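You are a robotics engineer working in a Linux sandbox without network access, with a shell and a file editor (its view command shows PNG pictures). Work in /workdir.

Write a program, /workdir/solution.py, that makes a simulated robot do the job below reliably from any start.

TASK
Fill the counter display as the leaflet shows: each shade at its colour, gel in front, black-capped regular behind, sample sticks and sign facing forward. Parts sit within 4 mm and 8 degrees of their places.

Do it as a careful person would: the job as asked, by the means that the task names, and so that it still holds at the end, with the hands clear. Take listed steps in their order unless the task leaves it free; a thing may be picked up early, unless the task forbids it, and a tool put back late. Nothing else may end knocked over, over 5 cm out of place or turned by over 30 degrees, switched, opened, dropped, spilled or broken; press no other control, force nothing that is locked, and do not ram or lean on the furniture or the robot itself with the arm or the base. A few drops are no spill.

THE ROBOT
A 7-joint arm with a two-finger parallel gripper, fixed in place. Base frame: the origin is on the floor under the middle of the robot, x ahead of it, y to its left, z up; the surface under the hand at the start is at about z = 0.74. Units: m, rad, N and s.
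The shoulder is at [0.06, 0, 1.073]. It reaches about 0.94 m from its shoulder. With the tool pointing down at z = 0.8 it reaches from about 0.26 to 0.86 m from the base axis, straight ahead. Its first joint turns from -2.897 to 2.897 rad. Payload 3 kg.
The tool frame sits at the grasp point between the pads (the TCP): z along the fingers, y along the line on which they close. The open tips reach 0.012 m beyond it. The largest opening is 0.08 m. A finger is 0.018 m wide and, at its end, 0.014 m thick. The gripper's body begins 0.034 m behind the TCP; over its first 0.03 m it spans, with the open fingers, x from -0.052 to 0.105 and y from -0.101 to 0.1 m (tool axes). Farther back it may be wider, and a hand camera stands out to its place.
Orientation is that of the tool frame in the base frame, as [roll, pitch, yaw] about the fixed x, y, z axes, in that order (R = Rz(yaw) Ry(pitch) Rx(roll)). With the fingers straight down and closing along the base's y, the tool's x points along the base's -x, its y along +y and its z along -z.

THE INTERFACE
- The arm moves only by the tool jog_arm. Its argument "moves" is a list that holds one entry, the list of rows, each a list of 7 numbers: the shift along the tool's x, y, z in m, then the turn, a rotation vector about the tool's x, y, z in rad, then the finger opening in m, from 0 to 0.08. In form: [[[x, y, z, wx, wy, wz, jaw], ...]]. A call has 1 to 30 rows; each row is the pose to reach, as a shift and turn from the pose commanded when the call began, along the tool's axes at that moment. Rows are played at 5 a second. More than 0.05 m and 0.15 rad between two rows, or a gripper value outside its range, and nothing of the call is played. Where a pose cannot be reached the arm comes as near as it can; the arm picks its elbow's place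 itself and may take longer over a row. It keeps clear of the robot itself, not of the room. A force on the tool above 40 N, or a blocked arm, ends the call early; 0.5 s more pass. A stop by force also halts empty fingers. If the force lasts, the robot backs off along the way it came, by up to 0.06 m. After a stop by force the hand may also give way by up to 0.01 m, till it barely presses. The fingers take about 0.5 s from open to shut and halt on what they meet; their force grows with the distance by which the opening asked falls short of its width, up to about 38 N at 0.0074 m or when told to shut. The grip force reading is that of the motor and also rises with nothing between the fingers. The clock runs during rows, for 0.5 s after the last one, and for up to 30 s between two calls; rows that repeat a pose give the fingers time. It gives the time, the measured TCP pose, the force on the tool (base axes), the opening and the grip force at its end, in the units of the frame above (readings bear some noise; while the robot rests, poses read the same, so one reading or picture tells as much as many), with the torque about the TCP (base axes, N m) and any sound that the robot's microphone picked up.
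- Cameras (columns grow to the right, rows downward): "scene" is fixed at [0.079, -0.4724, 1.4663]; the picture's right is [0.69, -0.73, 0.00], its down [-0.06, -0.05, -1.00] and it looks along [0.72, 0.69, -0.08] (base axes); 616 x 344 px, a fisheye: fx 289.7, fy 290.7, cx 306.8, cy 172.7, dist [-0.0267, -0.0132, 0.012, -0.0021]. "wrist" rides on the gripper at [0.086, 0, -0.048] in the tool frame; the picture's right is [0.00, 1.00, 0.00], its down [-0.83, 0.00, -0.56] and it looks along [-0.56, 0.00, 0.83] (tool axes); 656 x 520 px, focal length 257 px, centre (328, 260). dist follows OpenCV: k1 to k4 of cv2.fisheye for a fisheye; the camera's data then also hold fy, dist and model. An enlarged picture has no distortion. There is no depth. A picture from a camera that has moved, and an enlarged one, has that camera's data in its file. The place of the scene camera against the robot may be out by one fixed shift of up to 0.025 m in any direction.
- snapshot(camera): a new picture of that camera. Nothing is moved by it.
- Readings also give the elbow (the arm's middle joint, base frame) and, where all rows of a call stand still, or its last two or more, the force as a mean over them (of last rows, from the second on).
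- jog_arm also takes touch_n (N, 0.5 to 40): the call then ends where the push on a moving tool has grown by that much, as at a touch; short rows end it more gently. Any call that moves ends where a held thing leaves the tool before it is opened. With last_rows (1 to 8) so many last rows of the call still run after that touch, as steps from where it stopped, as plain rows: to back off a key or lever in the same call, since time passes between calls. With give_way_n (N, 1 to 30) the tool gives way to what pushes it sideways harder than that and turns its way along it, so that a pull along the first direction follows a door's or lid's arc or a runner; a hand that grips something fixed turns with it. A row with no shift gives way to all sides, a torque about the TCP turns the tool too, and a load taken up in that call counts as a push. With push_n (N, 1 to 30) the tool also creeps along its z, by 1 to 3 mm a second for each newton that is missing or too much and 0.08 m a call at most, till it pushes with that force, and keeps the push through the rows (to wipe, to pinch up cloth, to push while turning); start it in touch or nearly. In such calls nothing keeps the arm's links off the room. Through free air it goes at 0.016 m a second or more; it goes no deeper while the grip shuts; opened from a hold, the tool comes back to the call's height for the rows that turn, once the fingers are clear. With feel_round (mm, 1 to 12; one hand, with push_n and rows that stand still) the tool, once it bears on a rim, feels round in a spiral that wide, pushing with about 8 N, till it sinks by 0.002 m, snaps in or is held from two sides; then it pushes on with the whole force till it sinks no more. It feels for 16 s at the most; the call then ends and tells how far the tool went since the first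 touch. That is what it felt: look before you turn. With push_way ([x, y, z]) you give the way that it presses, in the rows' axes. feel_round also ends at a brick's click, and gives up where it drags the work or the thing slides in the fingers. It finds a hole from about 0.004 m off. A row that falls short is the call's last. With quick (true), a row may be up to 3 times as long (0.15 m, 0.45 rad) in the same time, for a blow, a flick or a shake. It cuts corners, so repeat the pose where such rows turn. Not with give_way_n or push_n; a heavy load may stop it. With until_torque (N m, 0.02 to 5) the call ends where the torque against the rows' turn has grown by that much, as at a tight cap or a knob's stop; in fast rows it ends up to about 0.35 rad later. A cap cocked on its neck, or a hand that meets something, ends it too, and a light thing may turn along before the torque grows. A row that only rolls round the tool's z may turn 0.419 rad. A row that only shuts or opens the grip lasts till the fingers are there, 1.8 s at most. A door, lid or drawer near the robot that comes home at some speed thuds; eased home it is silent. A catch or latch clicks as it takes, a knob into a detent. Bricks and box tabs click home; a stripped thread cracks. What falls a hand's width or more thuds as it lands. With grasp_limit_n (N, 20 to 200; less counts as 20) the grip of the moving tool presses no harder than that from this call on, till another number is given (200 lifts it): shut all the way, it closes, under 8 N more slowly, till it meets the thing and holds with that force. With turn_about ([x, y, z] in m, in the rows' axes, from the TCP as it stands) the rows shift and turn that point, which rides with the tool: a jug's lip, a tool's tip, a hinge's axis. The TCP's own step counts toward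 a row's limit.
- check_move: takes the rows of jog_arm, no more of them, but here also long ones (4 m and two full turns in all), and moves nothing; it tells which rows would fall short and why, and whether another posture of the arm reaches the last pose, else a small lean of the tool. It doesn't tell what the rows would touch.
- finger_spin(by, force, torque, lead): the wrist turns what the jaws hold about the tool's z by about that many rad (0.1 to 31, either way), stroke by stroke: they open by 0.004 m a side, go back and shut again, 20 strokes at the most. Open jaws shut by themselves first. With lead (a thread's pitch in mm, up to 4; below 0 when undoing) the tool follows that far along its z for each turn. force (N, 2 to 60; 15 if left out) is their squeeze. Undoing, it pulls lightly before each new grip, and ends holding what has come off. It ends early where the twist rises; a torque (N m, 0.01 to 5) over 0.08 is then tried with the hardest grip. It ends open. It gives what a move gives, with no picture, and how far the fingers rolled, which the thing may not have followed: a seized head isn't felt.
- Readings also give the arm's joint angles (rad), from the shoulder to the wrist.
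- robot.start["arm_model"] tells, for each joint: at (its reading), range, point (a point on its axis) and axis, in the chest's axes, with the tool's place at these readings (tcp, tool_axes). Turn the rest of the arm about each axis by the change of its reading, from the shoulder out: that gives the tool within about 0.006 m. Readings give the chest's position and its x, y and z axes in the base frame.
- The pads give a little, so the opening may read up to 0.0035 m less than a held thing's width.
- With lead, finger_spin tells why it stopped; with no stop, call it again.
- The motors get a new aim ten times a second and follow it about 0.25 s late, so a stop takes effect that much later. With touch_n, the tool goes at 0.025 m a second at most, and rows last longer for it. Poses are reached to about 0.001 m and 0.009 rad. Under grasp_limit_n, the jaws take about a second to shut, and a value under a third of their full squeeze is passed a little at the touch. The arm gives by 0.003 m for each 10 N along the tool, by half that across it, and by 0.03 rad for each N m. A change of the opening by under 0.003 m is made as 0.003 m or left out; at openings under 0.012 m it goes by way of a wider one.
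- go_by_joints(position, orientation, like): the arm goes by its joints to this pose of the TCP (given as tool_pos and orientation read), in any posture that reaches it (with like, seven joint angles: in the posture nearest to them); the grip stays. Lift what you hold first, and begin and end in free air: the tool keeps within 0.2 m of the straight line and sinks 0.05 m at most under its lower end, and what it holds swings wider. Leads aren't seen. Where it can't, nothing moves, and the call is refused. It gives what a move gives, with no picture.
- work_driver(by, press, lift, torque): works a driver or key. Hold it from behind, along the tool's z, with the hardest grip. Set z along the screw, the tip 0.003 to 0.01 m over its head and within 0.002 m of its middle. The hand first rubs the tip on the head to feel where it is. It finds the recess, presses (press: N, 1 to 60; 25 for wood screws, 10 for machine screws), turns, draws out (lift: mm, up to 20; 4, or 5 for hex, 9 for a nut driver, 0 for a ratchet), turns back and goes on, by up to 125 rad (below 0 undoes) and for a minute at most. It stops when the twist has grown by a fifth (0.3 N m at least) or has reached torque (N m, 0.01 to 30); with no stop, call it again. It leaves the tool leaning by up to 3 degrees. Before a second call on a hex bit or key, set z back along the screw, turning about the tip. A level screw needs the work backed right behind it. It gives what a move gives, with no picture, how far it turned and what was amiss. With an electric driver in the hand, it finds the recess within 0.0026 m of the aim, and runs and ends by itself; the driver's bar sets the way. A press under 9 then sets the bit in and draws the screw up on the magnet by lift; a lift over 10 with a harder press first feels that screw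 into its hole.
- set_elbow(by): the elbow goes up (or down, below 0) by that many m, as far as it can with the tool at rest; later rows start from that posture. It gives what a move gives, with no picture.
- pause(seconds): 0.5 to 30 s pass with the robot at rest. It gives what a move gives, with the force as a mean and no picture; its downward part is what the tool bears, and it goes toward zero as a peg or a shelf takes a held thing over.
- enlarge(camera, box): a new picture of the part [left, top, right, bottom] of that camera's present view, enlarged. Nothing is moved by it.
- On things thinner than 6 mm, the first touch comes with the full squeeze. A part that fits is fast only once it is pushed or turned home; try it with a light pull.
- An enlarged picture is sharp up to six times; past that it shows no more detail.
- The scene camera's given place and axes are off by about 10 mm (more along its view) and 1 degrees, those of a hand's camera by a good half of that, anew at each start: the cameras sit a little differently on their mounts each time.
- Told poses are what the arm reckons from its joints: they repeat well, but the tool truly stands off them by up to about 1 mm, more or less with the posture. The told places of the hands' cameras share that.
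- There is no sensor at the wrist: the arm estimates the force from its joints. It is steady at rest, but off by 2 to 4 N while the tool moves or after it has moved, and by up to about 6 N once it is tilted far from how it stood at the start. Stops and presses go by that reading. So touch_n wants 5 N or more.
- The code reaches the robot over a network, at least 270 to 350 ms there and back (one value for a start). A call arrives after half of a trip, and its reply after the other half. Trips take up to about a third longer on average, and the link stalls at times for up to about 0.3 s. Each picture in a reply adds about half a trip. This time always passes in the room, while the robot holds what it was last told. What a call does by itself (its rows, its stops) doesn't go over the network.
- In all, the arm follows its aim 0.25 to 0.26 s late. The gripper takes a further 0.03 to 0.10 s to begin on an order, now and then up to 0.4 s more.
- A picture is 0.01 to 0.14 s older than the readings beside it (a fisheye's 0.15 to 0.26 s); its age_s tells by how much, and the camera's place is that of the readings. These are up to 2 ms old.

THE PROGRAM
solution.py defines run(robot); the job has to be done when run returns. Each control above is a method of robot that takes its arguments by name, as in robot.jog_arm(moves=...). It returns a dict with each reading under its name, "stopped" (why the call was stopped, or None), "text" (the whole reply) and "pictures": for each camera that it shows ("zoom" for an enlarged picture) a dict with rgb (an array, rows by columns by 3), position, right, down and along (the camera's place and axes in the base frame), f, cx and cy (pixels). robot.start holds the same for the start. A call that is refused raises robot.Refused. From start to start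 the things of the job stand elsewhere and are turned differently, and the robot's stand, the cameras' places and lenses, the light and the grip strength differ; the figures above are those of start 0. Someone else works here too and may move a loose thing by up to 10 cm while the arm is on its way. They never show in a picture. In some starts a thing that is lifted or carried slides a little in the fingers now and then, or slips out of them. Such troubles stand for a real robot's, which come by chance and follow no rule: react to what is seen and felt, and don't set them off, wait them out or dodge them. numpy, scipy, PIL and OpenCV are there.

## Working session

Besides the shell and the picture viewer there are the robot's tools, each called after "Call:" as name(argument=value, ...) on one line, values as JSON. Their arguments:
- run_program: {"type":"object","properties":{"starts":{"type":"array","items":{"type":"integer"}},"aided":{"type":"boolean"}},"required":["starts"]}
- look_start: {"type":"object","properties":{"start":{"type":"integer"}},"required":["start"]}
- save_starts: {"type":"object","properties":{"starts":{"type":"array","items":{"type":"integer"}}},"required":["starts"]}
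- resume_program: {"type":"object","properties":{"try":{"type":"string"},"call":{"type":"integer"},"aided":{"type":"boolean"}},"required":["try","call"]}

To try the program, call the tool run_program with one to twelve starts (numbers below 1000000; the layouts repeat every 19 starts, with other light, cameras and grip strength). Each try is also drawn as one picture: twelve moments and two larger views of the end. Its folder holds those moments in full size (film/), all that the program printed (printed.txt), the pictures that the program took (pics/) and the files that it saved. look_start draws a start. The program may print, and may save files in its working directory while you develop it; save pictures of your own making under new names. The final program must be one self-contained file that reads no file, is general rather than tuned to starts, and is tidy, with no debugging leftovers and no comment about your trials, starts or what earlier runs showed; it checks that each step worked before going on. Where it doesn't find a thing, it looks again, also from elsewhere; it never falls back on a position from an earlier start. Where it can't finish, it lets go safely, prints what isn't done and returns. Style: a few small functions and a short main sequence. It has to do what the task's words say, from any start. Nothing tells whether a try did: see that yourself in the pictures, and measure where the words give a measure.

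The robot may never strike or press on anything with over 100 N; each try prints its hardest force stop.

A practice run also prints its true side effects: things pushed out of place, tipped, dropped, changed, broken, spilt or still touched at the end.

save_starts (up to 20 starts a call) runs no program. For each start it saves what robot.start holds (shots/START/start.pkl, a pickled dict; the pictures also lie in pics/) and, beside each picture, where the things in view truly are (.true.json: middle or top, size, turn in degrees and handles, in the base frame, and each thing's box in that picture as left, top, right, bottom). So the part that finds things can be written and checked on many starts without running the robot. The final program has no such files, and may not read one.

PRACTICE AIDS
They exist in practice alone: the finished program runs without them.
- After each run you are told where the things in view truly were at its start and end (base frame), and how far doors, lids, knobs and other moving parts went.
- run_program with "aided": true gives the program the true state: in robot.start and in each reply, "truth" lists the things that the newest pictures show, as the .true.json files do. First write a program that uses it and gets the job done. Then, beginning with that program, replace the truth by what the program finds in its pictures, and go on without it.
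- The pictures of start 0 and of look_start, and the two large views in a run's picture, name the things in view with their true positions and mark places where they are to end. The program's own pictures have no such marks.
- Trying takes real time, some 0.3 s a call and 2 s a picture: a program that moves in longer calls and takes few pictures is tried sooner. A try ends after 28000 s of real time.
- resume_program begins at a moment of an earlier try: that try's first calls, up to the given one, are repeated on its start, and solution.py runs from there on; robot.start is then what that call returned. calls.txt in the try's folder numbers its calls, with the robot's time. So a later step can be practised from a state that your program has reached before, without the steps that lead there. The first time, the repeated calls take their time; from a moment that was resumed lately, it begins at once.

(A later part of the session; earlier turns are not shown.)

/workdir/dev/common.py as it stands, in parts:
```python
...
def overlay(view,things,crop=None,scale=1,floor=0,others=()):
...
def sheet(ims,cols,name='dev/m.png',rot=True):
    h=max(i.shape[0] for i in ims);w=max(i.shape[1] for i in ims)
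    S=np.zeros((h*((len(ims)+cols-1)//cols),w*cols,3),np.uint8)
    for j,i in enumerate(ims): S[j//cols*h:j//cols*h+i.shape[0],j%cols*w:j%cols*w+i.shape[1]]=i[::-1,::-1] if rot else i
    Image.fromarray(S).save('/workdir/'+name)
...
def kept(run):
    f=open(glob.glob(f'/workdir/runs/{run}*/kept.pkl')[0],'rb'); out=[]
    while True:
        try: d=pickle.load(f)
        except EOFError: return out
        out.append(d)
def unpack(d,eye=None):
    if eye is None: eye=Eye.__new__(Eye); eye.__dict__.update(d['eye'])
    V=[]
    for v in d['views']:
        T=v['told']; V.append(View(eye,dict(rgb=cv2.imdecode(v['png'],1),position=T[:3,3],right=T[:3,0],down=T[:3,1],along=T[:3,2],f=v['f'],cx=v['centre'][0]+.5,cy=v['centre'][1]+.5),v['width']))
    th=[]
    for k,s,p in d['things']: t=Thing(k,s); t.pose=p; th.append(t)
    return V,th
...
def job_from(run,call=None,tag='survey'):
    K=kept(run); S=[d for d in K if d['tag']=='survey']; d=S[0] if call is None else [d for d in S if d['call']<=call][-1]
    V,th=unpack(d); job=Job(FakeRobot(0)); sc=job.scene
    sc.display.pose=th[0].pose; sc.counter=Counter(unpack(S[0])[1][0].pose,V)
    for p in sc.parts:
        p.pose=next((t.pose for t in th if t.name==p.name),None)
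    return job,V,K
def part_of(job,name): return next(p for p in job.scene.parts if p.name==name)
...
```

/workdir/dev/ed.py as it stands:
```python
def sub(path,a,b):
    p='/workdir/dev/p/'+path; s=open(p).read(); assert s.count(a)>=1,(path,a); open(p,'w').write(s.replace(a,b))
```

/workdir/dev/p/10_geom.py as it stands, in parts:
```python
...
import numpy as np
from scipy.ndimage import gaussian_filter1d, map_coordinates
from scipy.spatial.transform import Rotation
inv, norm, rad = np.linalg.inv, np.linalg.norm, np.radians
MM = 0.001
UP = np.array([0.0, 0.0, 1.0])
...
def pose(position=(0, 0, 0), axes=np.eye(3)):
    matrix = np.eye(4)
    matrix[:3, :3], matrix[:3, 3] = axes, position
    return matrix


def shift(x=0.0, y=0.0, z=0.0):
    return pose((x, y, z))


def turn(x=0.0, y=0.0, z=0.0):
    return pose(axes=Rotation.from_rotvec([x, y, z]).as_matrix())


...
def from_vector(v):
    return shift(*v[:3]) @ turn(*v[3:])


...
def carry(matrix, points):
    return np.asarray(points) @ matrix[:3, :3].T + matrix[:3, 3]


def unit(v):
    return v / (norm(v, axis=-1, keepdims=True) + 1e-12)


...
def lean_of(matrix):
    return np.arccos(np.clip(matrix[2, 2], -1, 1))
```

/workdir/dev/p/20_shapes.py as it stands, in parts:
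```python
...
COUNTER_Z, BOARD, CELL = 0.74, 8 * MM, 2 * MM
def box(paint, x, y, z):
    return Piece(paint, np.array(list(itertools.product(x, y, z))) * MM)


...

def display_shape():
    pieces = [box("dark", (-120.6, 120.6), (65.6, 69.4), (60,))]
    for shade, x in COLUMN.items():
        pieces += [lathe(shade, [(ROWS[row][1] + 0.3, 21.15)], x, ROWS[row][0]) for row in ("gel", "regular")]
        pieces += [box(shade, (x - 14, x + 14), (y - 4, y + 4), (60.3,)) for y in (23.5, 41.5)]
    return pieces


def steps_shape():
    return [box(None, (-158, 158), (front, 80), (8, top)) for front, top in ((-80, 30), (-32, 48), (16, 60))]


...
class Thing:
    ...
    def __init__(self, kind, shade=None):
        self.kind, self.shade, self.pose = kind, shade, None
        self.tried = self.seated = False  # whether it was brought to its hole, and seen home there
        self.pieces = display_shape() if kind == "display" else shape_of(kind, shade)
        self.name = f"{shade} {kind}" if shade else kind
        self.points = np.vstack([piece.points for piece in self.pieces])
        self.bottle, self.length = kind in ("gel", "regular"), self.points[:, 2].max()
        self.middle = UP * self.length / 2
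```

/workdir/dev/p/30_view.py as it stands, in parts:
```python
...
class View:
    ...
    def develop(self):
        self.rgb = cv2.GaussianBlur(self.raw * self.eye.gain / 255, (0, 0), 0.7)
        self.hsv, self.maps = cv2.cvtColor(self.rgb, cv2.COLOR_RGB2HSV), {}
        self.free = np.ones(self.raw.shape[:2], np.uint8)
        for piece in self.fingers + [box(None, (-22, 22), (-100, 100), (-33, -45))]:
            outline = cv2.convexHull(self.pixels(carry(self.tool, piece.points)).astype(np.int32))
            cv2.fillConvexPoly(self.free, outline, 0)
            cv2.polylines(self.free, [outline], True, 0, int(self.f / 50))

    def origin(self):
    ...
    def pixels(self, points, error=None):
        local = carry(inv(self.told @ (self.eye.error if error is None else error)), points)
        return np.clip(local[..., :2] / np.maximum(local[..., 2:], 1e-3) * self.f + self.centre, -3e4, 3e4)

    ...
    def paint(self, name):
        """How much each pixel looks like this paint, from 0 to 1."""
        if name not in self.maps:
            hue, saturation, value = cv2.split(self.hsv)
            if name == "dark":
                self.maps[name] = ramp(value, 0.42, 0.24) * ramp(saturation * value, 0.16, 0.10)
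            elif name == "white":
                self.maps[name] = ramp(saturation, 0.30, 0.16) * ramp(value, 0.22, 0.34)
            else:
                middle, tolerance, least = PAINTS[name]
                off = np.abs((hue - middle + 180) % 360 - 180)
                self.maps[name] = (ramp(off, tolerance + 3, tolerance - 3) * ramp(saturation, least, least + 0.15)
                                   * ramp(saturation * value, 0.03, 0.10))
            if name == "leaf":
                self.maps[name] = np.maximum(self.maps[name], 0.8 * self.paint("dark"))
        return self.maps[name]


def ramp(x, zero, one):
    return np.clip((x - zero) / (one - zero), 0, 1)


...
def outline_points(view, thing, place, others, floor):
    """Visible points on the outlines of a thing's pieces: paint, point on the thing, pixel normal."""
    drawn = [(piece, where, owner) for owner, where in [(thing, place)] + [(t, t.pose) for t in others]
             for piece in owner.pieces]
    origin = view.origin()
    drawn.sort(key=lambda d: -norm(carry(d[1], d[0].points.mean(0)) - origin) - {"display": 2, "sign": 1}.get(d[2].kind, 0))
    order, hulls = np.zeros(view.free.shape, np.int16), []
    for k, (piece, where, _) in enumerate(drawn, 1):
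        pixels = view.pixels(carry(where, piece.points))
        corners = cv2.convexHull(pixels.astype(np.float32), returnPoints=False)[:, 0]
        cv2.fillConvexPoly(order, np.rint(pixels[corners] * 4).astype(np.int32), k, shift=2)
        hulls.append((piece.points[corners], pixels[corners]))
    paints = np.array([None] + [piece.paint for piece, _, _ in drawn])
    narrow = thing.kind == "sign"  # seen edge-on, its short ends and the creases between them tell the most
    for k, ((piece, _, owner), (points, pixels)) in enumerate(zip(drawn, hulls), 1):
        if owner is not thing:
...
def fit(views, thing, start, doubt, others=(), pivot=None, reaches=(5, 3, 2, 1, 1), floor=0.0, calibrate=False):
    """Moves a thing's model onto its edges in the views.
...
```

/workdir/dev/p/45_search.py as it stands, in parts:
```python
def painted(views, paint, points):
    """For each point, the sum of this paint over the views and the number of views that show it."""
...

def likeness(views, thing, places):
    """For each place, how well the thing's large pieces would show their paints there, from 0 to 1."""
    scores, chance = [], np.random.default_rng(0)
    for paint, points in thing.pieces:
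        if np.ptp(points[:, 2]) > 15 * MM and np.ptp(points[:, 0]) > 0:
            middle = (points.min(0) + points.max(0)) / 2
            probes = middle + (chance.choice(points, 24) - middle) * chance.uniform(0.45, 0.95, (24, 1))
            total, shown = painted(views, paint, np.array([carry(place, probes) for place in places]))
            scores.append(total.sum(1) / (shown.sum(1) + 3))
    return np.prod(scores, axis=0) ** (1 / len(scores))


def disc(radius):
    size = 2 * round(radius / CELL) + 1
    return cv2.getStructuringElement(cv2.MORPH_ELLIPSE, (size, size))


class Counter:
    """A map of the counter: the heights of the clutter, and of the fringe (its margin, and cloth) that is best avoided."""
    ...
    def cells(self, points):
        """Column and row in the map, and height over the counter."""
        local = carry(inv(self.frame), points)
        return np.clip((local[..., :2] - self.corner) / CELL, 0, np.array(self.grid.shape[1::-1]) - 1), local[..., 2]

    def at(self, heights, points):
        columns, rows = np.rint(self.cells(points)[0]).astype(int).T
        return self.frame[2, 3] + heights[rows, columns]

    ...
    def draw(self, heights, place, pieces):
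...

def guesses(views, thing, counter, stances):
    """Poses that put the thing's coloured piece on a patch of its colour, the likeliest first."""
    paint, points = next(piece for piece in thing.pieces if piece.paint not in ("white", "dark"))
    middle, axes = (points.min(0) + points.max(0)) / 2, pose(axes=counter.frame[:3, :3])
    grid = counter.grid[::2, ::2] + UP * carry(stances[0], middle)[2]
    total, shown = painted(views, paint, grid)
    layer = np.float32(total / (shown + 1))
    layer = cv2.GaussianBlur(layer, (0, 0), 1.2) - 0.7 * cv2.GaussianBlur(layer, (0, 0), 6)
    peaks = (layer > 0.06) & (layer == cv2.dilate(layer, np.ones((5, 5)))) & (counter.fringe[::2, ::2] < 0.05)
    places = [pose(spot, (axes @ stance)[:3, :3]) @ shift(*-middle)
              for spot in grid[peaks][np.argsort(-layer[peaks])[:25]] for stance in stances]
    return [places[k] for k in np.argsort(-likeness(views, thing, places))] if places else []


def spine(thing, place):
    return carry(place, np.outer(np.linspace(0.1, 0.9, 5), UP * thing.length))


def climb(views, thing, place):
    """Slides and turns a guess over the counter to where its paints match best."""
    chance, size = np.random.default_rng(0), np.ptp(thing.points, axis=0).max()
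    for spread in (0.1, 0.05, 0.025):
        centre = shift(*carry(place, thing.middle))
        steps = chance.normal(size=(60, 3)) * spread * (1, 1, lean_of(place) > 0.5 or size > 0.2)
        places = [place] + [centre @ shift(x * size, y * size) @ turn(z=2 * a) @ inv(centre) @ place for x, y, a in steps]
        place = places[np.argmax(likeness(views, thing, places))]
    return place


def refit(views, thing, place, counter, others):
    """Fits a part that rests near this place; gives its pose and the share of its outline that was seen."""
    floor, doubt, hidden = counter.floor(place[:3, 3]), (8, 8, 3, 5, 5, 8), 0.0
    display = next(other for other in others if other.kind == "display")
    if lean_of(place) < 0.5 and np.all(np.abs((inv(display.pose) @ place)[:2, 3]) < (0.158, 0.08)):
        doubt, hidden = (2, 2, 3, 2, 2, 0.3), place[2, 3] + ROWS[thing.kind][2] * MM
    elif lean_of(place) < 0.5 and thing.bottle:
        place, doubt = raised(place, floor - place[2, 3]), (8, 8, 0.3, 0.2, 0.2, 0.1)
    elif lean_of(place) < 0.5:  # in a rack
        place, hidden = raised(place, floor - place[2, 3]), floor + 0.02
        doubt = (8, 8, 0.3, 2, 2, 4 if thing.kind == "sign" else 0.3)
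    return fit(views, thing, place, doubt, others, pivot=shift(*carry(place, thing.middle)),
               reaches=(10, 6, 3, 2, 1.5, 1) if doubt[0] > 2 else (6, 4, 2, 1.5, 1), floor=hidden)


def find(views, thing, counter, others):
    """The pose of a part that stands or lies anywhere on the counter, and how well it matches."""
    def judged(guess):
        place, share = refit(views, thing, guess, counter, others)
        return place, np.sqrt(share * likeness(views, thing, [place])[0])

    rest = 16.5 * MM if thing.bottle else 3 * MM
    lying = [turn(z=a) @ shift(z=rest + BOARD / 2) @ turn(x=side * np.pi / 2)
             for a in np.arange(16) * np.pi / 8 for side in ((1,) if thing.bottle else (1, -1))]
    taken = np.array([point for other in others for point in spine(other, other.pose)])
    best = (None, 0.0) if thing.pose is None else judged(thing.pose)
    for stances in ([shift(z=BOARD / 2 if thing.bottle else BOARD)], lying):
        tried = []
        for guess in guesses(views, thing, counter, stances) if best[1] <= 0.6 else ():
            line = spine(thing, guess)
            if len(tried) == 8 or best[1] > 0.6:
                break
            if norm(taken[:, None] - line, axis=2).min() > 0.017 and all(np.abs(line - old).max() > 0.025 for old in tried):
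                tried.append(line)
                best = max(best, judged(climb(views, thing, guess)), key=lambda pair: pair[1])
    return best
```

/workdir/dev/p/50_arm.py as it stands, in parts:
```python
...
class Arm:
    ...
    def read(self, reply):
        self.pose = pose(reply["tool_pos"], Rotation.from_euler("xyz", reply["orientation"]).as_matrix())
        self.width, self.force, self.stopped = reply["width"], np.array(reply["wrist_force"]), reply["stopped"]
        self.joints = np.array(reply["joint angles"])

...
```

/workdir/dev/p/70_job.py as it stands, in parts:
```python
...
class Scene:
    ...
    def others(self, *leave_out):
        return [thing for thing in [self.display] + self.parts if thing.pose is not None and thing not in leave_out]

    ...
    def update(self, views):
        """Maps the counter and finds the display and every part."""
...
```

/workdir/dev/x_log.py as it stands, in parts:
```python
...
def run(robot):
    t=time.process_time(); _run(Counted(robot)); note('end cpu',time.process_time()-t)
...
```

View /workdir/dev/m.png

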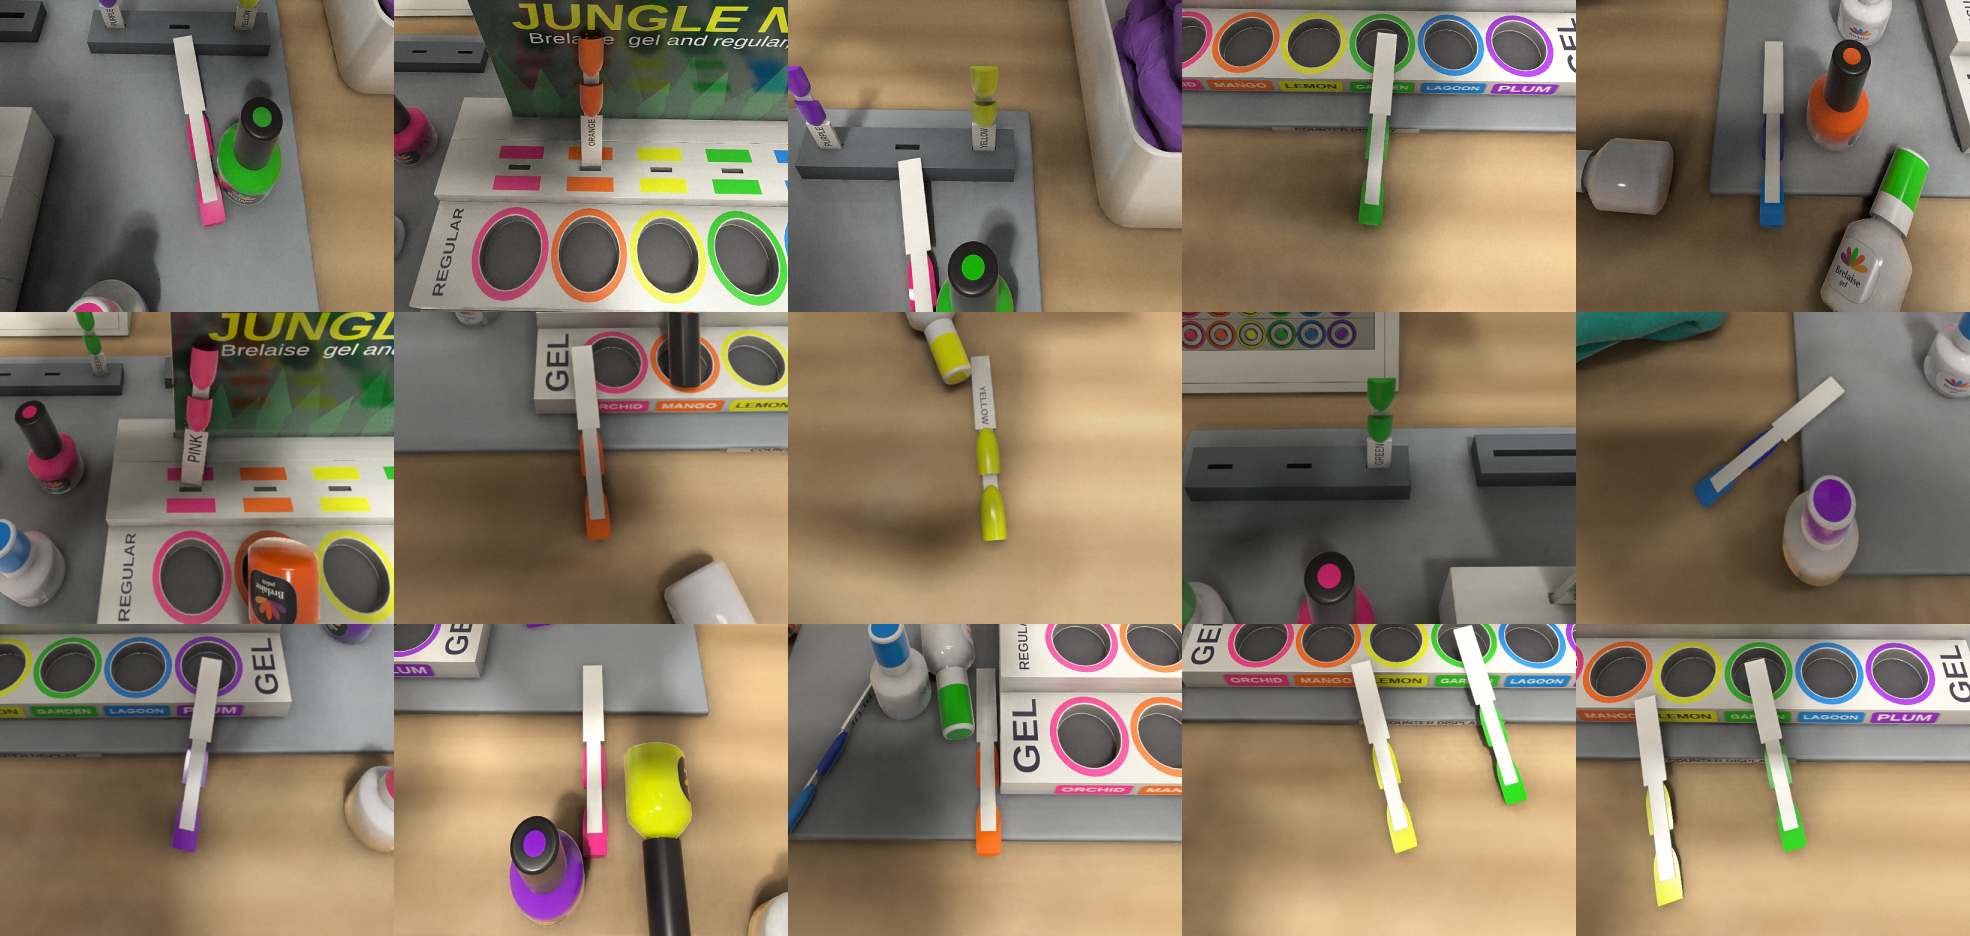

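```bash
cd /workdir/dev; cat > /tmp/e3.py <<'E'
exec(open('/workdir/dev/ed.py').read())
sub('20_shapes.py','''def display_shape():''','''def back_of_stick(shade):
    return [box("white", (-6.05, 6.05), (-1, 1), (0, 44)), box("white", (-3.9, 3.9), (0, 1), (44, 88.5)),
            box(shade, (-6.1, 6.1), (-1, 0), (88.5, 100))]


def display_shape():''')
sub('20_shapes.py','''        self.middle = UP * self.length / 2
''','''        self.middle = UP * self.length / 2
        self.looks = [self.pieces] + [back_of_stick(shade)] * (kind == "stick")

    def side(self, places, origin):
        """Which of its looks it shows to a camera, for a pose or for many."""
        return (np.sum(places[..., :3, 1] * (origin - places[..., :3, 3]), -1) > 0) * (len(self.looks) - 1)
''')
sub('30_view.py','''    drawn = [(piece, where, owner) for owner, where in [(thing, place)] + [(t, t.pose) for t in others]
             for piece in owner.pieces]
    origin = view.origin()
''','''    origin = view.origin()
    drawn = [(piece, where, owner) for owner, where in [(thing, place)] + [(t, t.pose) for t in others]
             for piece in owner.looks[owner.side(where, origin)]]
''')
E
python /tmp/e3.py
cat > t29.py <<'E'
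exec(open('/workdir/dev/common.py').read())
# back model check on close-ups of flat face-down sticks
ims=[]
for r,name in [('013_start26','blue'),('013_start31','orange'),('013_start34','pink'),('013_start34','green')]:
    d=[d for d in kept(r) if d['tag']=='close' and d['things'][0][1]==name][0]; V,th=unpack(d); p=th[0]; t=d['truth'][name+' sample stick']
    a=rad(t['yaw']); best=(None,0)
    for k in (0,np.pi):
        P=shift(*t['centre'])@turn(z=a+k)@turn(x=np.pi/2)@shift(0,1*MM,-0.05)
        f=fit(V,p,P,(3,3,0.3,0.2,0.2,3),pivot=shift(*t['centre'])); best=max(best,f,key=lambda x:x[1])
    p.pose=best[0]; print(best[1],(carry(p.pose,p.middle)-t['centre'])*1000)
    ims.append(overlay(V[0],[p],scale=2,crop=(400,760)))
sheet(ims,4)
E
python t29.py
```

```text
0.8673469387755102 [1.45 0.04 1.04]
0.8725490196078431 [-0.76 -1.18  1.03]
0.8803827751196173 [-2.01 -2.34  1.03]
0.8516746411483254 [-1.58 -1.93  1.  ]
```

View /workdir/dev/m.png

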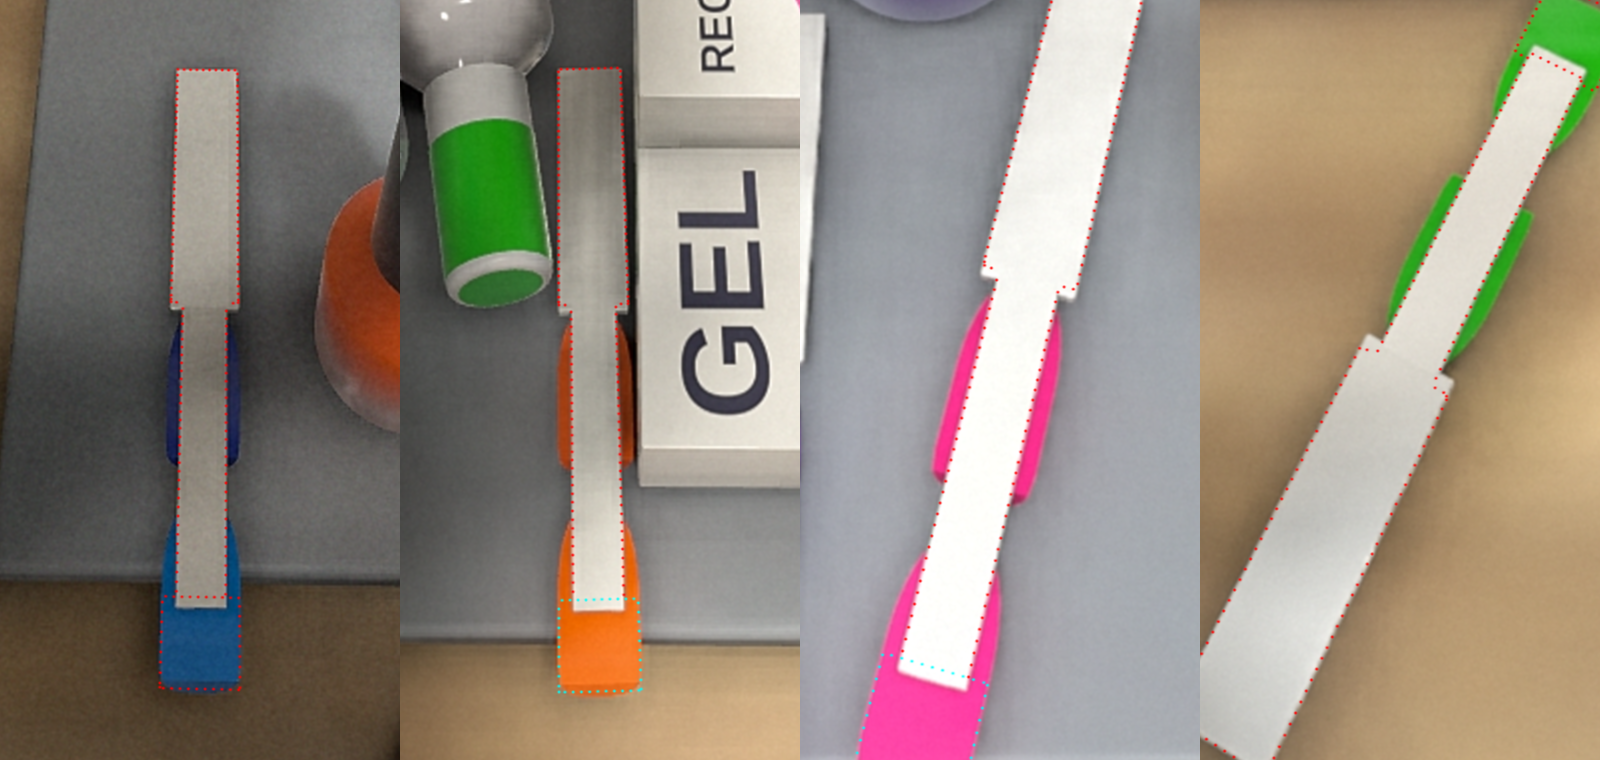

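```bash
cd /workdir/dev; cat > /tmp/e4.py <<'E'
exec(open('/workdir/dev/ed.py').read())
sub('20_shapes.py','(0, 44)), box("white", (-3.9, 3.9), (0, 1), (44, 88.5))','(0, 45)), box("white", (-4, 4), (0, 1), (45, 90))')
sub('20_shapes.py','(88.5, 100)','(90, 100)')
sub('30_view.py','''            outline = cv2.convexHull(self.pixels(carry(self.tool, piece.points)).astype(np.int32))
            cv2.fillConvexPoly(self.free, outline, 0)
            cv2.polylines(self.free, [outline], True, 0, int(self.f / 50))
''','''            self.blank(self.free, carry(self.tool, piece.points), int(self.f / 50))

    def blank(self, image, points, border):
        outline = cv2.convexHull(self.pixels(points).astype(np.int32))
        cv2.fillConvexPoly(image, outline, 0)
        cv2.polylines(image, [outline], True, 0, border)
''')
s=open('p/45_search.py').read()
a=s.index('def likeness'); b=s.index('def disc')
s=s[:a]+'''def likeness(views, thing, places, white="white"):
    """For each place, how well the thing's large pieces would show their paints there, from 0 to 1."""
    places, chance = np.array(places), np.random.default_rng(0)
    result, sides = np.zeros(len(places)), thing.side(places, np.mean([view.origin() for view in views], axis=0))
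    for side in np.unique(sides):
        scores, some = [], places[sides == side]
        for paint, points in thing.looks[side]:
            if np.ptp(points[:, 0]) > 0 and (np.ptp(points[:, 2]) > 15 * MM or thing.kind == "stick"):
                middle = (points.min(0) + points.max(0)) / 2
                probes = middle + (chance.choice(points, 24) - middle) * chance.uniform(0.45, 0.95, (24, 1))
                probes = probes @ some[:, :3, :3].transpose(0, 2, 1) + some[:, None, :3, 3]
                total, shown = painted(views, white if paint == "white" else paint, probes)
                scores.append(total.sum(1) / (shown.sum(1) + 3))
        result[sides == side] = np.prod(scores, axis=0) ** (1 / len(scores))
    return result


'''+s[b:]
a=s.index('def guesses'); b=s.index('def spine')
s=s[:a]+'''def patches(views, paint, counter, others, heights):
    """Points at these heights at which the views show a paint that no known thing accounts for."""
    for view in views:
        view.maps["stray"] = view.paint(paint).copy()
        for other in others:
            for piece in other.pieces:
                if piece.paint == paint != "leaf":
                    view.blank(view.maps["stray"], carry(other.pose, piece.points), 3)
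    grid, layers = counter.grid[::2, ::2] + UP * np.reshape(heights, (-1, 1, 1, 1)), []
    for level in grid:
        total, shown = painted(views, "stray", level)
        layer = np.float32(total / (shown + 1))
        layers.append(cv2.GaussianBlur(layer, (0, 0), 1.2) - 0.7 * cv2.GaussianBlur(layer, (0, 0), 6))
    layers = np.array(layers) * (counter.fringe[::2, ::2] < 0.05)
    peaks = (layers > 0.04) & (layers == maximum_filter(layers, 5))
    return grid[peaks][np.argsort(-layers[peaks])]


def guesses(views, thing, counter, others, standing):
    """Poses that put the thing's coloured piece on a patch of its colour, the likeliest first."""
    paint, points = [piece for piece in thing.looks[-1] if piece.paint not in ("white", "dark")][0]
    middle = (points.min(0) + points.max(0)) / 2
    if standing:
        stances = [pose(axes=counter.frame[:3, :3]) @ turn(z=a) for a in (0, np.pi)[:len(thing.looks)]]
        spots = patches(views, paint, counter, others, middle[2] + (BOARD / 2 if thing.bottle else BOARD))[:25]
    else:
        stances = [turn(z=rad(heading)) @ turn(x=rad(lean)) @ turn(z=a) for lean in range(18, 127, 12)
                   for heading in range(0, 360, 8) for a in (0, np.pi)[:len(thing.looks)]]
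        spots = patches(views, paint, counter, others, np.arange(0.004, 0.17, 0.007))[:12]
    places = np.array([shift(*spot) @ stance @ shift(*-middle) for spot in spots for stance in stances]).reshape(-1, 4, 4)
    places = places[places[:, 2, 3] > counter.frame[2, 3] - 0.012]
    return places[np.argsort(-likeness(views, thing, places, "chalk"))]


'''+s[b:]
a=s.index('def climb'); b=s.index('def refit')
s=s[:a]+'''def climb(views, thing, place, standing=False):
    """Shifts and turns a guess to where its paints match best; a standing one stays on the counter."""
    chance, size = np.random.default_rng(0), np.ptp(thing.points, axis=0).max()
    freedom = (size, size, 0, 0, 0, 2 * (thing.kind == "sign")) if standing else (size, size, size * (len(views) > 1), 2, 2, 2)
    for spread in (0.1, 0.07, 0.05, 0.035, 0.025):
        centre = shift(*carry(place, thing.middle))
        steps = chance.normal(size=(60 if standing else 200, 6)) * spread * freedom
        places = [place] + [centre @ from_vector(step) @ inv(centre) @ place for step in steps]
        place = places[np.argmax(likeness(views, thing, places, "chalk"))]
    return place


'''+s[b:]
a=s.index('def find(')
s=s[:a]+'''def find(views, thing, counter, others):
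    """The pose of a part that stands, lies or leans anywhere on the counter, and how well it matches."""
    def judged(guess):
        place, share = refit(views, thing, guess, counter, others)
        return place, np.sqrt(share * likeness(views, thing, [place])[0])

    taken = np.array([point for other in others for point in spine(other, other.pose)])
    best = (None, 0.0) if thing.pose is None else judged(thing.pose)
    for standing in (True, False):
        tried = []
        for guess in guesses(views, thing, counter, others, standing) if best[1] <= 0.6 else ():
            line = spine(thing, guess)
            if len(tried) == (8 if standing else 16) or best[1] > 0.6:
                break
            if norm(taken[:, None] - line, axis=2).min() > 0.014 and all(np.abs(line - old).max() > 0.025 for old in tried):
                tried.append(line)
                best = max(best, judged(climb(views, thing, guess, standing)), key=lambda pair: pair[1])
    return best
'''
open('p/45_search.py','w').write(s)
sub('10_geom.py','gaussian_filter1d, map_coordinates','gaussian_filter1d, map_coordinates, maximum_filter')
sub('30_view.py','''            else:
                middle, tolerance''','''            elif name == "chalk":  # white that stands out from what is round it
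                ground = cv2.morphologyEx(value, cv2.MORPH_OPEN, np.ones((int(self.f / 6),) * 2))
                self.maps[name] = self.paint("white") * (0.4 + 0.6 * ramp(value / (ground + 0.01), 1.08, 1.3))
            else:
                middle, tolerance''')
E
python /tmp/e4.py
cat > t30.py <<'E'
exec(open('/workdir/dev/common.py').read())
# finder on drop data: t30 nviews run...
def tr(d,p):
    key=p.shade+' '+{'stick':'sample','gel':'gel','regular':'regular'}[p.kind]
    return next((t for n,t in d['truth'].items() if n.startswith(key)),None)
_find=find
def find(views,thing,counter,others):
    t=time.time(); r=_find(views,thing,counter,others); M[thing.name]=(r[1],time.time()-t,r[0]); return r
ims=[]
for r in sys.argv[2:]:
    job,V0,K=job_from(r); d=[d for d in K if d['tag']=='survey'][-1]; V,th=unpack(d); V=V[:int(sys.argv[1])]; sc=job.scene; M={}
    sc.parts[0].pose=th[1].pose
    drops=[' '.join(l.split()[3:5]) for l in open(glob.glob(f'/workdir/runs/{r}*/log.txt')[0]) if 'INJ' in l]
    for p in sc.parts:
        if p.name in drops: p.pose=None
    sc.parts[0].tried=True
    sc.update(V)
    for p in sc.parts:
        if p.name in drops:
            t=tr(d,p); m,dt,P=M[p.name]
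            if P is None: print(r[4:],p.name,'none'); continue
            e='' if t is None else '%5.1f mm tilt %3.0f vs %s'%(norm(carry(P,p.middle)-t['centre'])*1000,np.degrees(lean_of(P)),t.get('tilt'))
            print(r[4:],'%-15s %.2f %4.1fs'%(p.name,m,dt),e,'up %.2f'%-P[2,1] if p.kind=='stick' else '')
E
(python t30.py 5 013_start26 013_start29 > /tmp/a.txt &  python t30.py 5 013_start31 013_start34 > /tmp/b.txt; wait; cat /tmp/a.txt /tmp/b.txt)
```

```text
start26 pink stick      0.92  3.1s   2.9 mm tilt  99 vs 98 up -0.99
start26 orange stick    0.57  6.4s  37.9 mm tilt  12 vs 14 up -0.20
start26 yellow stick    0.79  0.2s   0.6 mm tilt   1 vs 3 up -0.02
start26 green stick     0.85  3.7s   2.4 mm tilt 112 vs 112 up -0.92
start26 blue stick      0.70  5.5s  12.0 mm tilt 106 vs 90 up -0.94
start26 purple stick    0.53  7.3s  up 0.55
start26 orange regular  0.70  0.3s   0.8 mm tilt   0 vs 0 
start26 blue regular    0.72  4.2s   2.6 mm tilt 112 vs 106 
start26 green gel       0.83  3.4s   1.1 mm tilt  90 vs 88 
start29 pink stick      0.88  3.4s   2.0 mm tilt  13 vs 13 up 0.23
start29 orange stick    0.85  4.4s   1.5 mm tilt 114 vs 113 up -0.91
start29 yellow stick    0.64  4.3s 369.8 mm tilt 116 vs 90 up -0.90
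start29 green stick     0.47  7.5s  47.0 mm tilt 129 vs 3 up -0.77
start29 blue stick      0.48  6.9s 448.9 mm tilt  93 vs 94 up -0.97
start29 purple stick    0.89  3.2s   1.7 mm tilt 112 vs 112 up -0.93
start29 orange regular  0.78  3.1s   1.8 mm tilt 127 vs 126 
start29 blue regular    0.54  6.7s   1.2 mm tilt   0 vs 0 
start29 yellow gel      0.81  3.3s   1.2 mm tilt  92 vs 92 
start31 pink stick      0.56  6.7s 273.7 mm tilt 103 vs 95 up -0.94
start31 orange stick    0.78  3.1s   2.9 mm tilt  91 vs 90 up -0.93
start31 yellow stick    0.83  4.2s   3.1 mm tilt 107 vs 107 up -0.95
start31 green stick     0.84  3.1s   2.1 mm tilt 113 vs 112 up -0.92
start31 blue stick      0.43  7.0s 256.6 mm tilt  62 vs 90 up -0.88
start31 purple stick    0.51  7.3s  up 0.52
start31 orange regular  0.77  2.3s   3.2 mm tilt 105 vs 98 
start31 pink gel        0.84  4.1s   1.3 mm tilt  63 vs 63 
start31 green gel       0.84  3.2s   1.2 mm tilt  89 vs 90 
start34 pink stick      0.92  3.4s   3.2 mm tilt  90 vs 90 up -1.00
start34 orange stick    0.47  6.8s 128.8 mm tilt 112 vs 95 up -0.93
start34 yellow stick    0.81  3.3s   3.0 mm tilt  88 vs 88 up -1.00
start34 green stick     0.43  6.9s  85.7 mm tilt 126 vs 90 up -0.80
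start34 blue stick      0.53  6.8s  61.1 mm tilt  87 vs 4 up -0.96
start34 purple stick    0.41  6.7s  up 0.46
start34 orange regular  0.75  3.6s   3.5 mm tilt 100 vs 99 
start34 blue regular    0.55  6.7s   9.9 mm tilt  96 vs 65 
start34 yellow gel      0.63  0.3s   2.4 mm tilt   0 vs 0 
```

```bash
cd /workdir/dev; cat > t31.py <<'E'
exec(open('/workdir/dev/common.py').read())
ims=[]
for a in sys.argv[2:]:
    r,name=a.split(':')
    job,V0,K=job_from(r); d=[d for d in K if d['tag']=='survey'][-1]; V,th=unpack(d); V=V[:int(sys.argv[1])]; sc=job.scene
    sc.parts[0].pose=th[1].pose; p=part_of(job,name+' stick'); t=d['truth'][name+' sample stick']; c=np.array(t['centre'])
    for q in sc.parts[1:]: q.pose=next((x.pose for x in th if x.name==q.name),None) if q.bottle else None
    cnt=Counter(sc.counter.frame,V); others=sc.others(p)
    cands=[shift(*c)@turn(z=rad(t['yaw'])+k)@turn(x=s*rad(t['tilt']))@turn(z=roll)@shift(0,1*MM,-0.05) for k in (0,np.pi) for s in (1,-1) for roll in ((0,) if a!='013_start31:blue' else (np.pi/2,-np.pi/2))]
    P=cands[np.argmax(likeness(V,p,cands))]; P2,share=refit(V,p,P,cnt,others)
    top=carry(P,(0,0,.095)); S=patches(V,name,cnt,others,np.arange(0.004,0.17,0.007)); dist=norm(S-top,axis=1)
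    print(a,'like %.2f chalk %.2f share %.2f like2 %.2f'%(likeness(V,p,[P])[0],likeness(V,p,[P],'chalk')[0],share,likeness(V,p,[P2])[0]),'patch rank',np.argmin(dist),'of',len(S),'d %.0f'%(dist.min()*1000),'shown',[int(v.at(v.free,v.pixels(top[None]))[0]) for v in V])
    p.pose=P
    for v in V[:5]:
        u=v.pixels(c); ims.append(cv2.resize(cv2.getRectSubPix(v.raw,(110,110),tuple(map(float,np.clip(u,-200,900)))),None,fx=1.6,fy=1.6,interpolation=cv2.INTER_CUBIC))
sheet(ims,10)
E
python t31.py 5 013_start26:orange 013_start26:blue 013_start29:yellow 013_start29:green 013_start29:blue 013_start31:pink 013_start31:blue 013_start34:orange 013_start34:green 013_start34:blue
```

```text
013_start26:orange like 0.92 chalk 0.92 share 0.91 like2 0.93 patch rank 0 of 76 d 3 shown [1, 0, 0, 1, 0]
013_start26:blue like 0.73 chalk 0.73 share 0.89 like2 0.80 patch rank 2 of 116 d 0 shown [1, 1, 1, 0, 0]
013_start29:yellow like 0.00 chalk 0.00 share 0.32 like2 0.00 patch rank 1 of 248 d 52 shown [0, 1, 0, 1, 0]
013_start29:green like 0.56 chalk 0.55 share 0.69 like2 0.56 patch rank 6 of 159 d 9 shown [1, 1, 1, 1, 0]
013_start29:blue like 0.58 chalk 0.57 share 0.93 like2 0.58 patch rank 2 of 102 d 8 shown [1, 1, 1, 0, 0]
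013_start31:pink like 0.69 chalk 0.68 share 0.91 like2 0.81 patch rank 1 of 93 d 5 shown [1, 0, 0, 1, 0]
013_start31:blue like 0.00 chalk 0.00 share 0.03 like2 0.00 patch rank 2 of 88 d 49 shown [1, 1, 1, 0, 0]
013_start34:orange like 0.85 chalk 0.83 share 0.89 like2 0.91 patch rank 2 of 98 d 5 shown [1, 1, 0, 1, 0]
013_start34:green like 0.52 chalk 0.47 share 0.90 like2 0.78 patch rank 3 of 168 d 3 shown [1, 1, 0, 1, 0]
013_start34:blue like 0.68 chalk 0.66 share 0.82 like2 0.75 patch rank 1 of 115 d 9 shown [1, 1, 1, 0, 0]
```

View /workdir/dev/m.png

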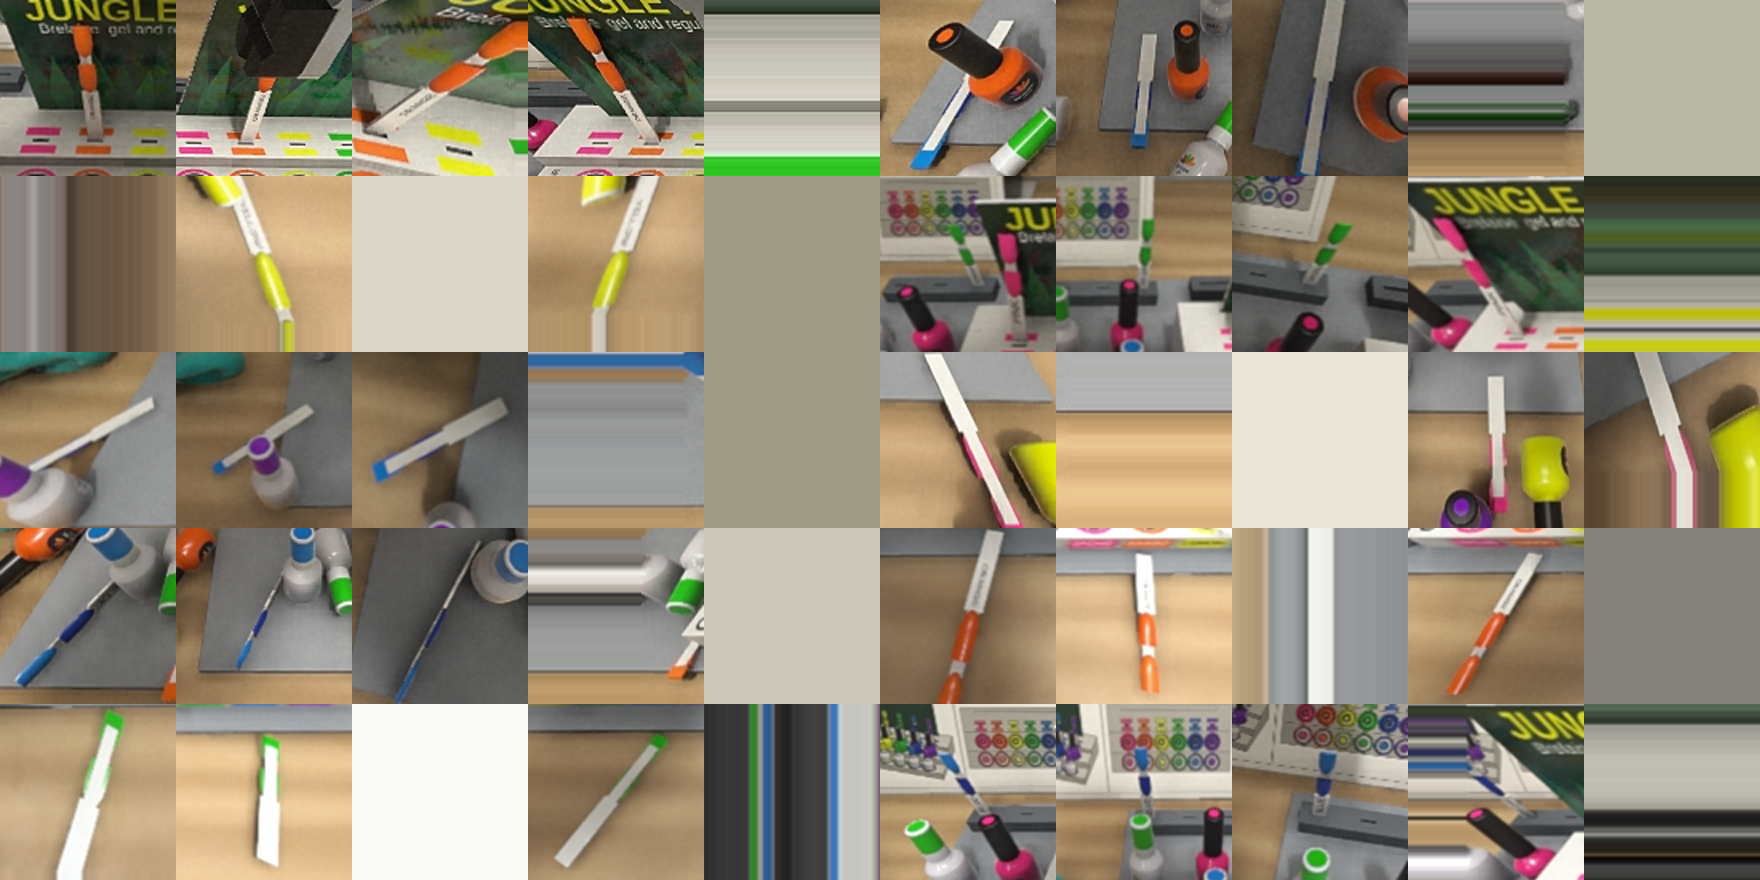

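```bash
cd /workdir/dev; cat > /tmp/e5.py <<'E'
exec(open('/workdir/dev/ed.py').read())
s=open('p/45_search.py').read()
a=s.index('def guesses'); b=s.index('def climb')
s=s[:a]+'''def spine(thing, places):
    """Points along a thing's axis, for a pose or for many."""
    return places[..., None, :3, 3] + places[..., None, :3, 2] * np.linspace(0.1, 0.9, 5)[:, None] * thing.length


def guesses(views, thing, counter, others, standing):
    """Poses that put the thing's coloured piece on a patch of its colour, the likeliest first."""
    coloured = [piece for piece in thing.pieces if piece.paint not in ("white", "dark")]
    paint, points = coloured[-1 if thing.kind == "stick" and not standing else 0]
    middle, rolls = (points.min(0) + points.max(0)) / 2, (0, 180, 90, 270) if thing.kind == "stick" else (0,)
    if standing:
        stances = [pose(axes=counter.frame[:3, :3]) @ turn(z=rad(roll)) for roll in rolls[:2]]
        spots = patches(views, paint, counter, others, middle[2] + (BOARD / 2 if thing.bottle else BOARD))[:25]
    else:
        stances = [turn(z=rad(heading)) @ turn(x=rad(lean)) @ turn(z=rad(roll))
                   for lean in range(10, 131, 10) for heading in range(0, 360, 6) for roll in rolls]
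        spots = patches(views, paint, counter, others, np.arange(0.004, 0.17, 0.006))[:14]
    stances, found = np.array(stances) @ shift(*-middle), []
    ground = counter.draw(counter.board + counter.clutter, others[0].pose, steps_shape())
    taken = np.vstack([spine(other, other.pose) for other in others])
    for spot in spots:
        places = shift(*spot) @ stances
        lines = spine(thing, places)
        free = (lines[..., 2] - counter.at(ground, lines)).min(1) > -0.01
        free &= norm(lines[:, :, None] - taken, axis=-1).min((1, 2)) > 0.014
        places, lines = places[free], lines[free]
        scores = likeness(views, thing, places, "chalk")
        for rank in range(3):
            if np.any(scores > 0.05):
                best = np.argmax(scores)
                found.append((scores[best] * 0.7 ** rank, places[best]))
                scores = scores * (np.abs(lines - lines[best]).max((1, 2)) > 0.02)
    return [place for _, place in sorted(found, key=lambda pair: -pair[0])]


'''+s[b:]
a=s.index('    taken = np.array([point for other')
s=s[:a]+'''    best = (None, 0.0) if thing.pose is None else judged(thing.pose)
    for standing, tries, enough in ((True, 8, 0.6), (False, 24, 0.74)):
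        for guess in guesses(views, thing, counter, others, standing)[:tries] if best[1] <= 0.6 else ():
            if best[1] <= enough:
                best = max(best, judged(climb(views, thing, guess, standing)), key=lambda pair: pair[1])
    return best
'''
open('p/45_search.py','w').write(s)
sub('45_search.py','''        columns, rows = np.rint(self.cells(points)[0]).astype(int).T
        return self.frame[2, 3] + heights[rows, columns]''','''        cells = np.rint(self.cells(points)[0]).astype(int)
        return self.frame[2, 3] + heights[cells[..., 1], cells[..., 0]]''')
sub('20_shapes.py','''(np.sum(places[..., :3, 1] * (origin - places[..., :3, 3]), -1) > 0)''','''(np.sum(places[..., :3, 1] * unit(origin - places[..., :3, 3]), -1) > 0.15)''')
sub('45_search.py','''        for other in others:
            for piece in other.pieces:''','''        view.blank(view.maps["stray"], carry(others[0].pose, box(None, (-135, 135), (-80,), (10, 28)).points), 1)  # the name plates
        for other in others:
            for piece in other.pieces:''')
E
python /tmp/e5.py
(python t30.py 10 013_start26 013_start29 > /tmp/a.txt &  python t30.py 10 013_start31 013_start34 > /tmp/b.txt; wait; cat /tmp/a.txt /tmp/b.txt)
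```

```text
start26 pink stick      0.87  7.3s   2.3 mm tilt  98 vs 98 up -0.96
start26 orange stick    0.71 19.3s   1.4 mm tilt  15 vs 14 up 0.25
start26 yellow stick    0.83  0.7s   0.7 mm tilt   2 vs 3 up -0.03
start26 green stick     0.86 15.5s   2.2 mm tilt 113 vs 112 up -0.92
start26 blue stick      0.58 20.1s   3.9 mm tilt  88 vs 90 up -0.12
start26 purple stick    0.71  0.5s  up -0.04
start26 orange regular  0.71  0.5s   0.9 mm tilt   0 vs 0 
start26 blue regular    0.77 13.6s   0.7 mm tilt 107 vs 106 
start26 green gel       0.86  6.7s   1.3 mm tilt  88 vs 88 
start29 pink stick      0.69 17.7s   2.2 mm tilt  15 vs 13 up 0.25
start29 orange stick    0.62 16.3s   2.4 mm tilt 107 vs 113 up -0.60
start29 yellow stick    0.63 18.6s 117.0 mm tilt 140 vs 90 up -0.04
start29 green stick     0.64  0.5s   2.4 mm tilt   1 vs 3 up -0.02
start29 blue stick      0.52 16.4s   5.4 mm tilt  94 vs 94 up 0.07
start29 purple stick    0.61 16.4s   4.6 mm tilt 111 vs 112 up -0.12
start29 orange regular  0.79  3.3s   1.9 mm tilt 127 vs 126 
start29 blue regular    0.54 15.5s   1.4 mm tilt   0 vs 0 
start29 yellow gel      0.82  6.5s   1.3 mm tilt  92 vs 92 
start31 pink stick      0.54 16.0s   4.9 mm tilt  98 vs 95 up 0.14
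start31 orange stick    0.57 18.4s   3.1 mm tilt  93 vs 90 up -0.17
start31 yellow stick    0.82 13.5s   3.2 mm tilt 107 vs 107 up -0.95
start31 green stick     0.86  9.2s   2.3 mm tilt 113 vs 112 up -0.90
start31 blue stick      0.81  9.2s   2.5 mm tilt  92 vs 90 up -0.00
start31 purple stick    0.56 17.6s  up 0.22
start31 orange regular  0.84  8.3s   1.3 mm tilt  98 vs 98 
start31 pink gel        0.83  5.0s   1.2 mm tilt  62 vs 63 
start31 green gel       0.84  6.9s   1.2 mm tilt  89 vs 90 
start34 pink stick      0.52 17.5s 731.2 mm tilt  40 vs 90 up 0.55
start34 orange stick    0.90  6.3s   2.8 mm tilt  96 vs 95 up 0.99
start34 yellow stick    0.52 18.3s   2.5 mm tilt  83 vs 88 up -0.15
start34 green stick     0.46 16.6s 588.5 mm tilt  85 vs 90 up -0.17
start34 blue stick      0.69  0.4s   2.3 mm tilt   1 vs 4 up -0.02
start34 purple stick    0.48 16.6s  up -0.86
start34 orange regular  0.77  5.0s   3.4 mm tilt 100 vs 99 
start34 blue regular    0.51 14.3s  49.1 mm tilt 107 vs 65 
start34 yellow gel      0.66  0.5s   2.3 mm tilt   0 vs 0 
```

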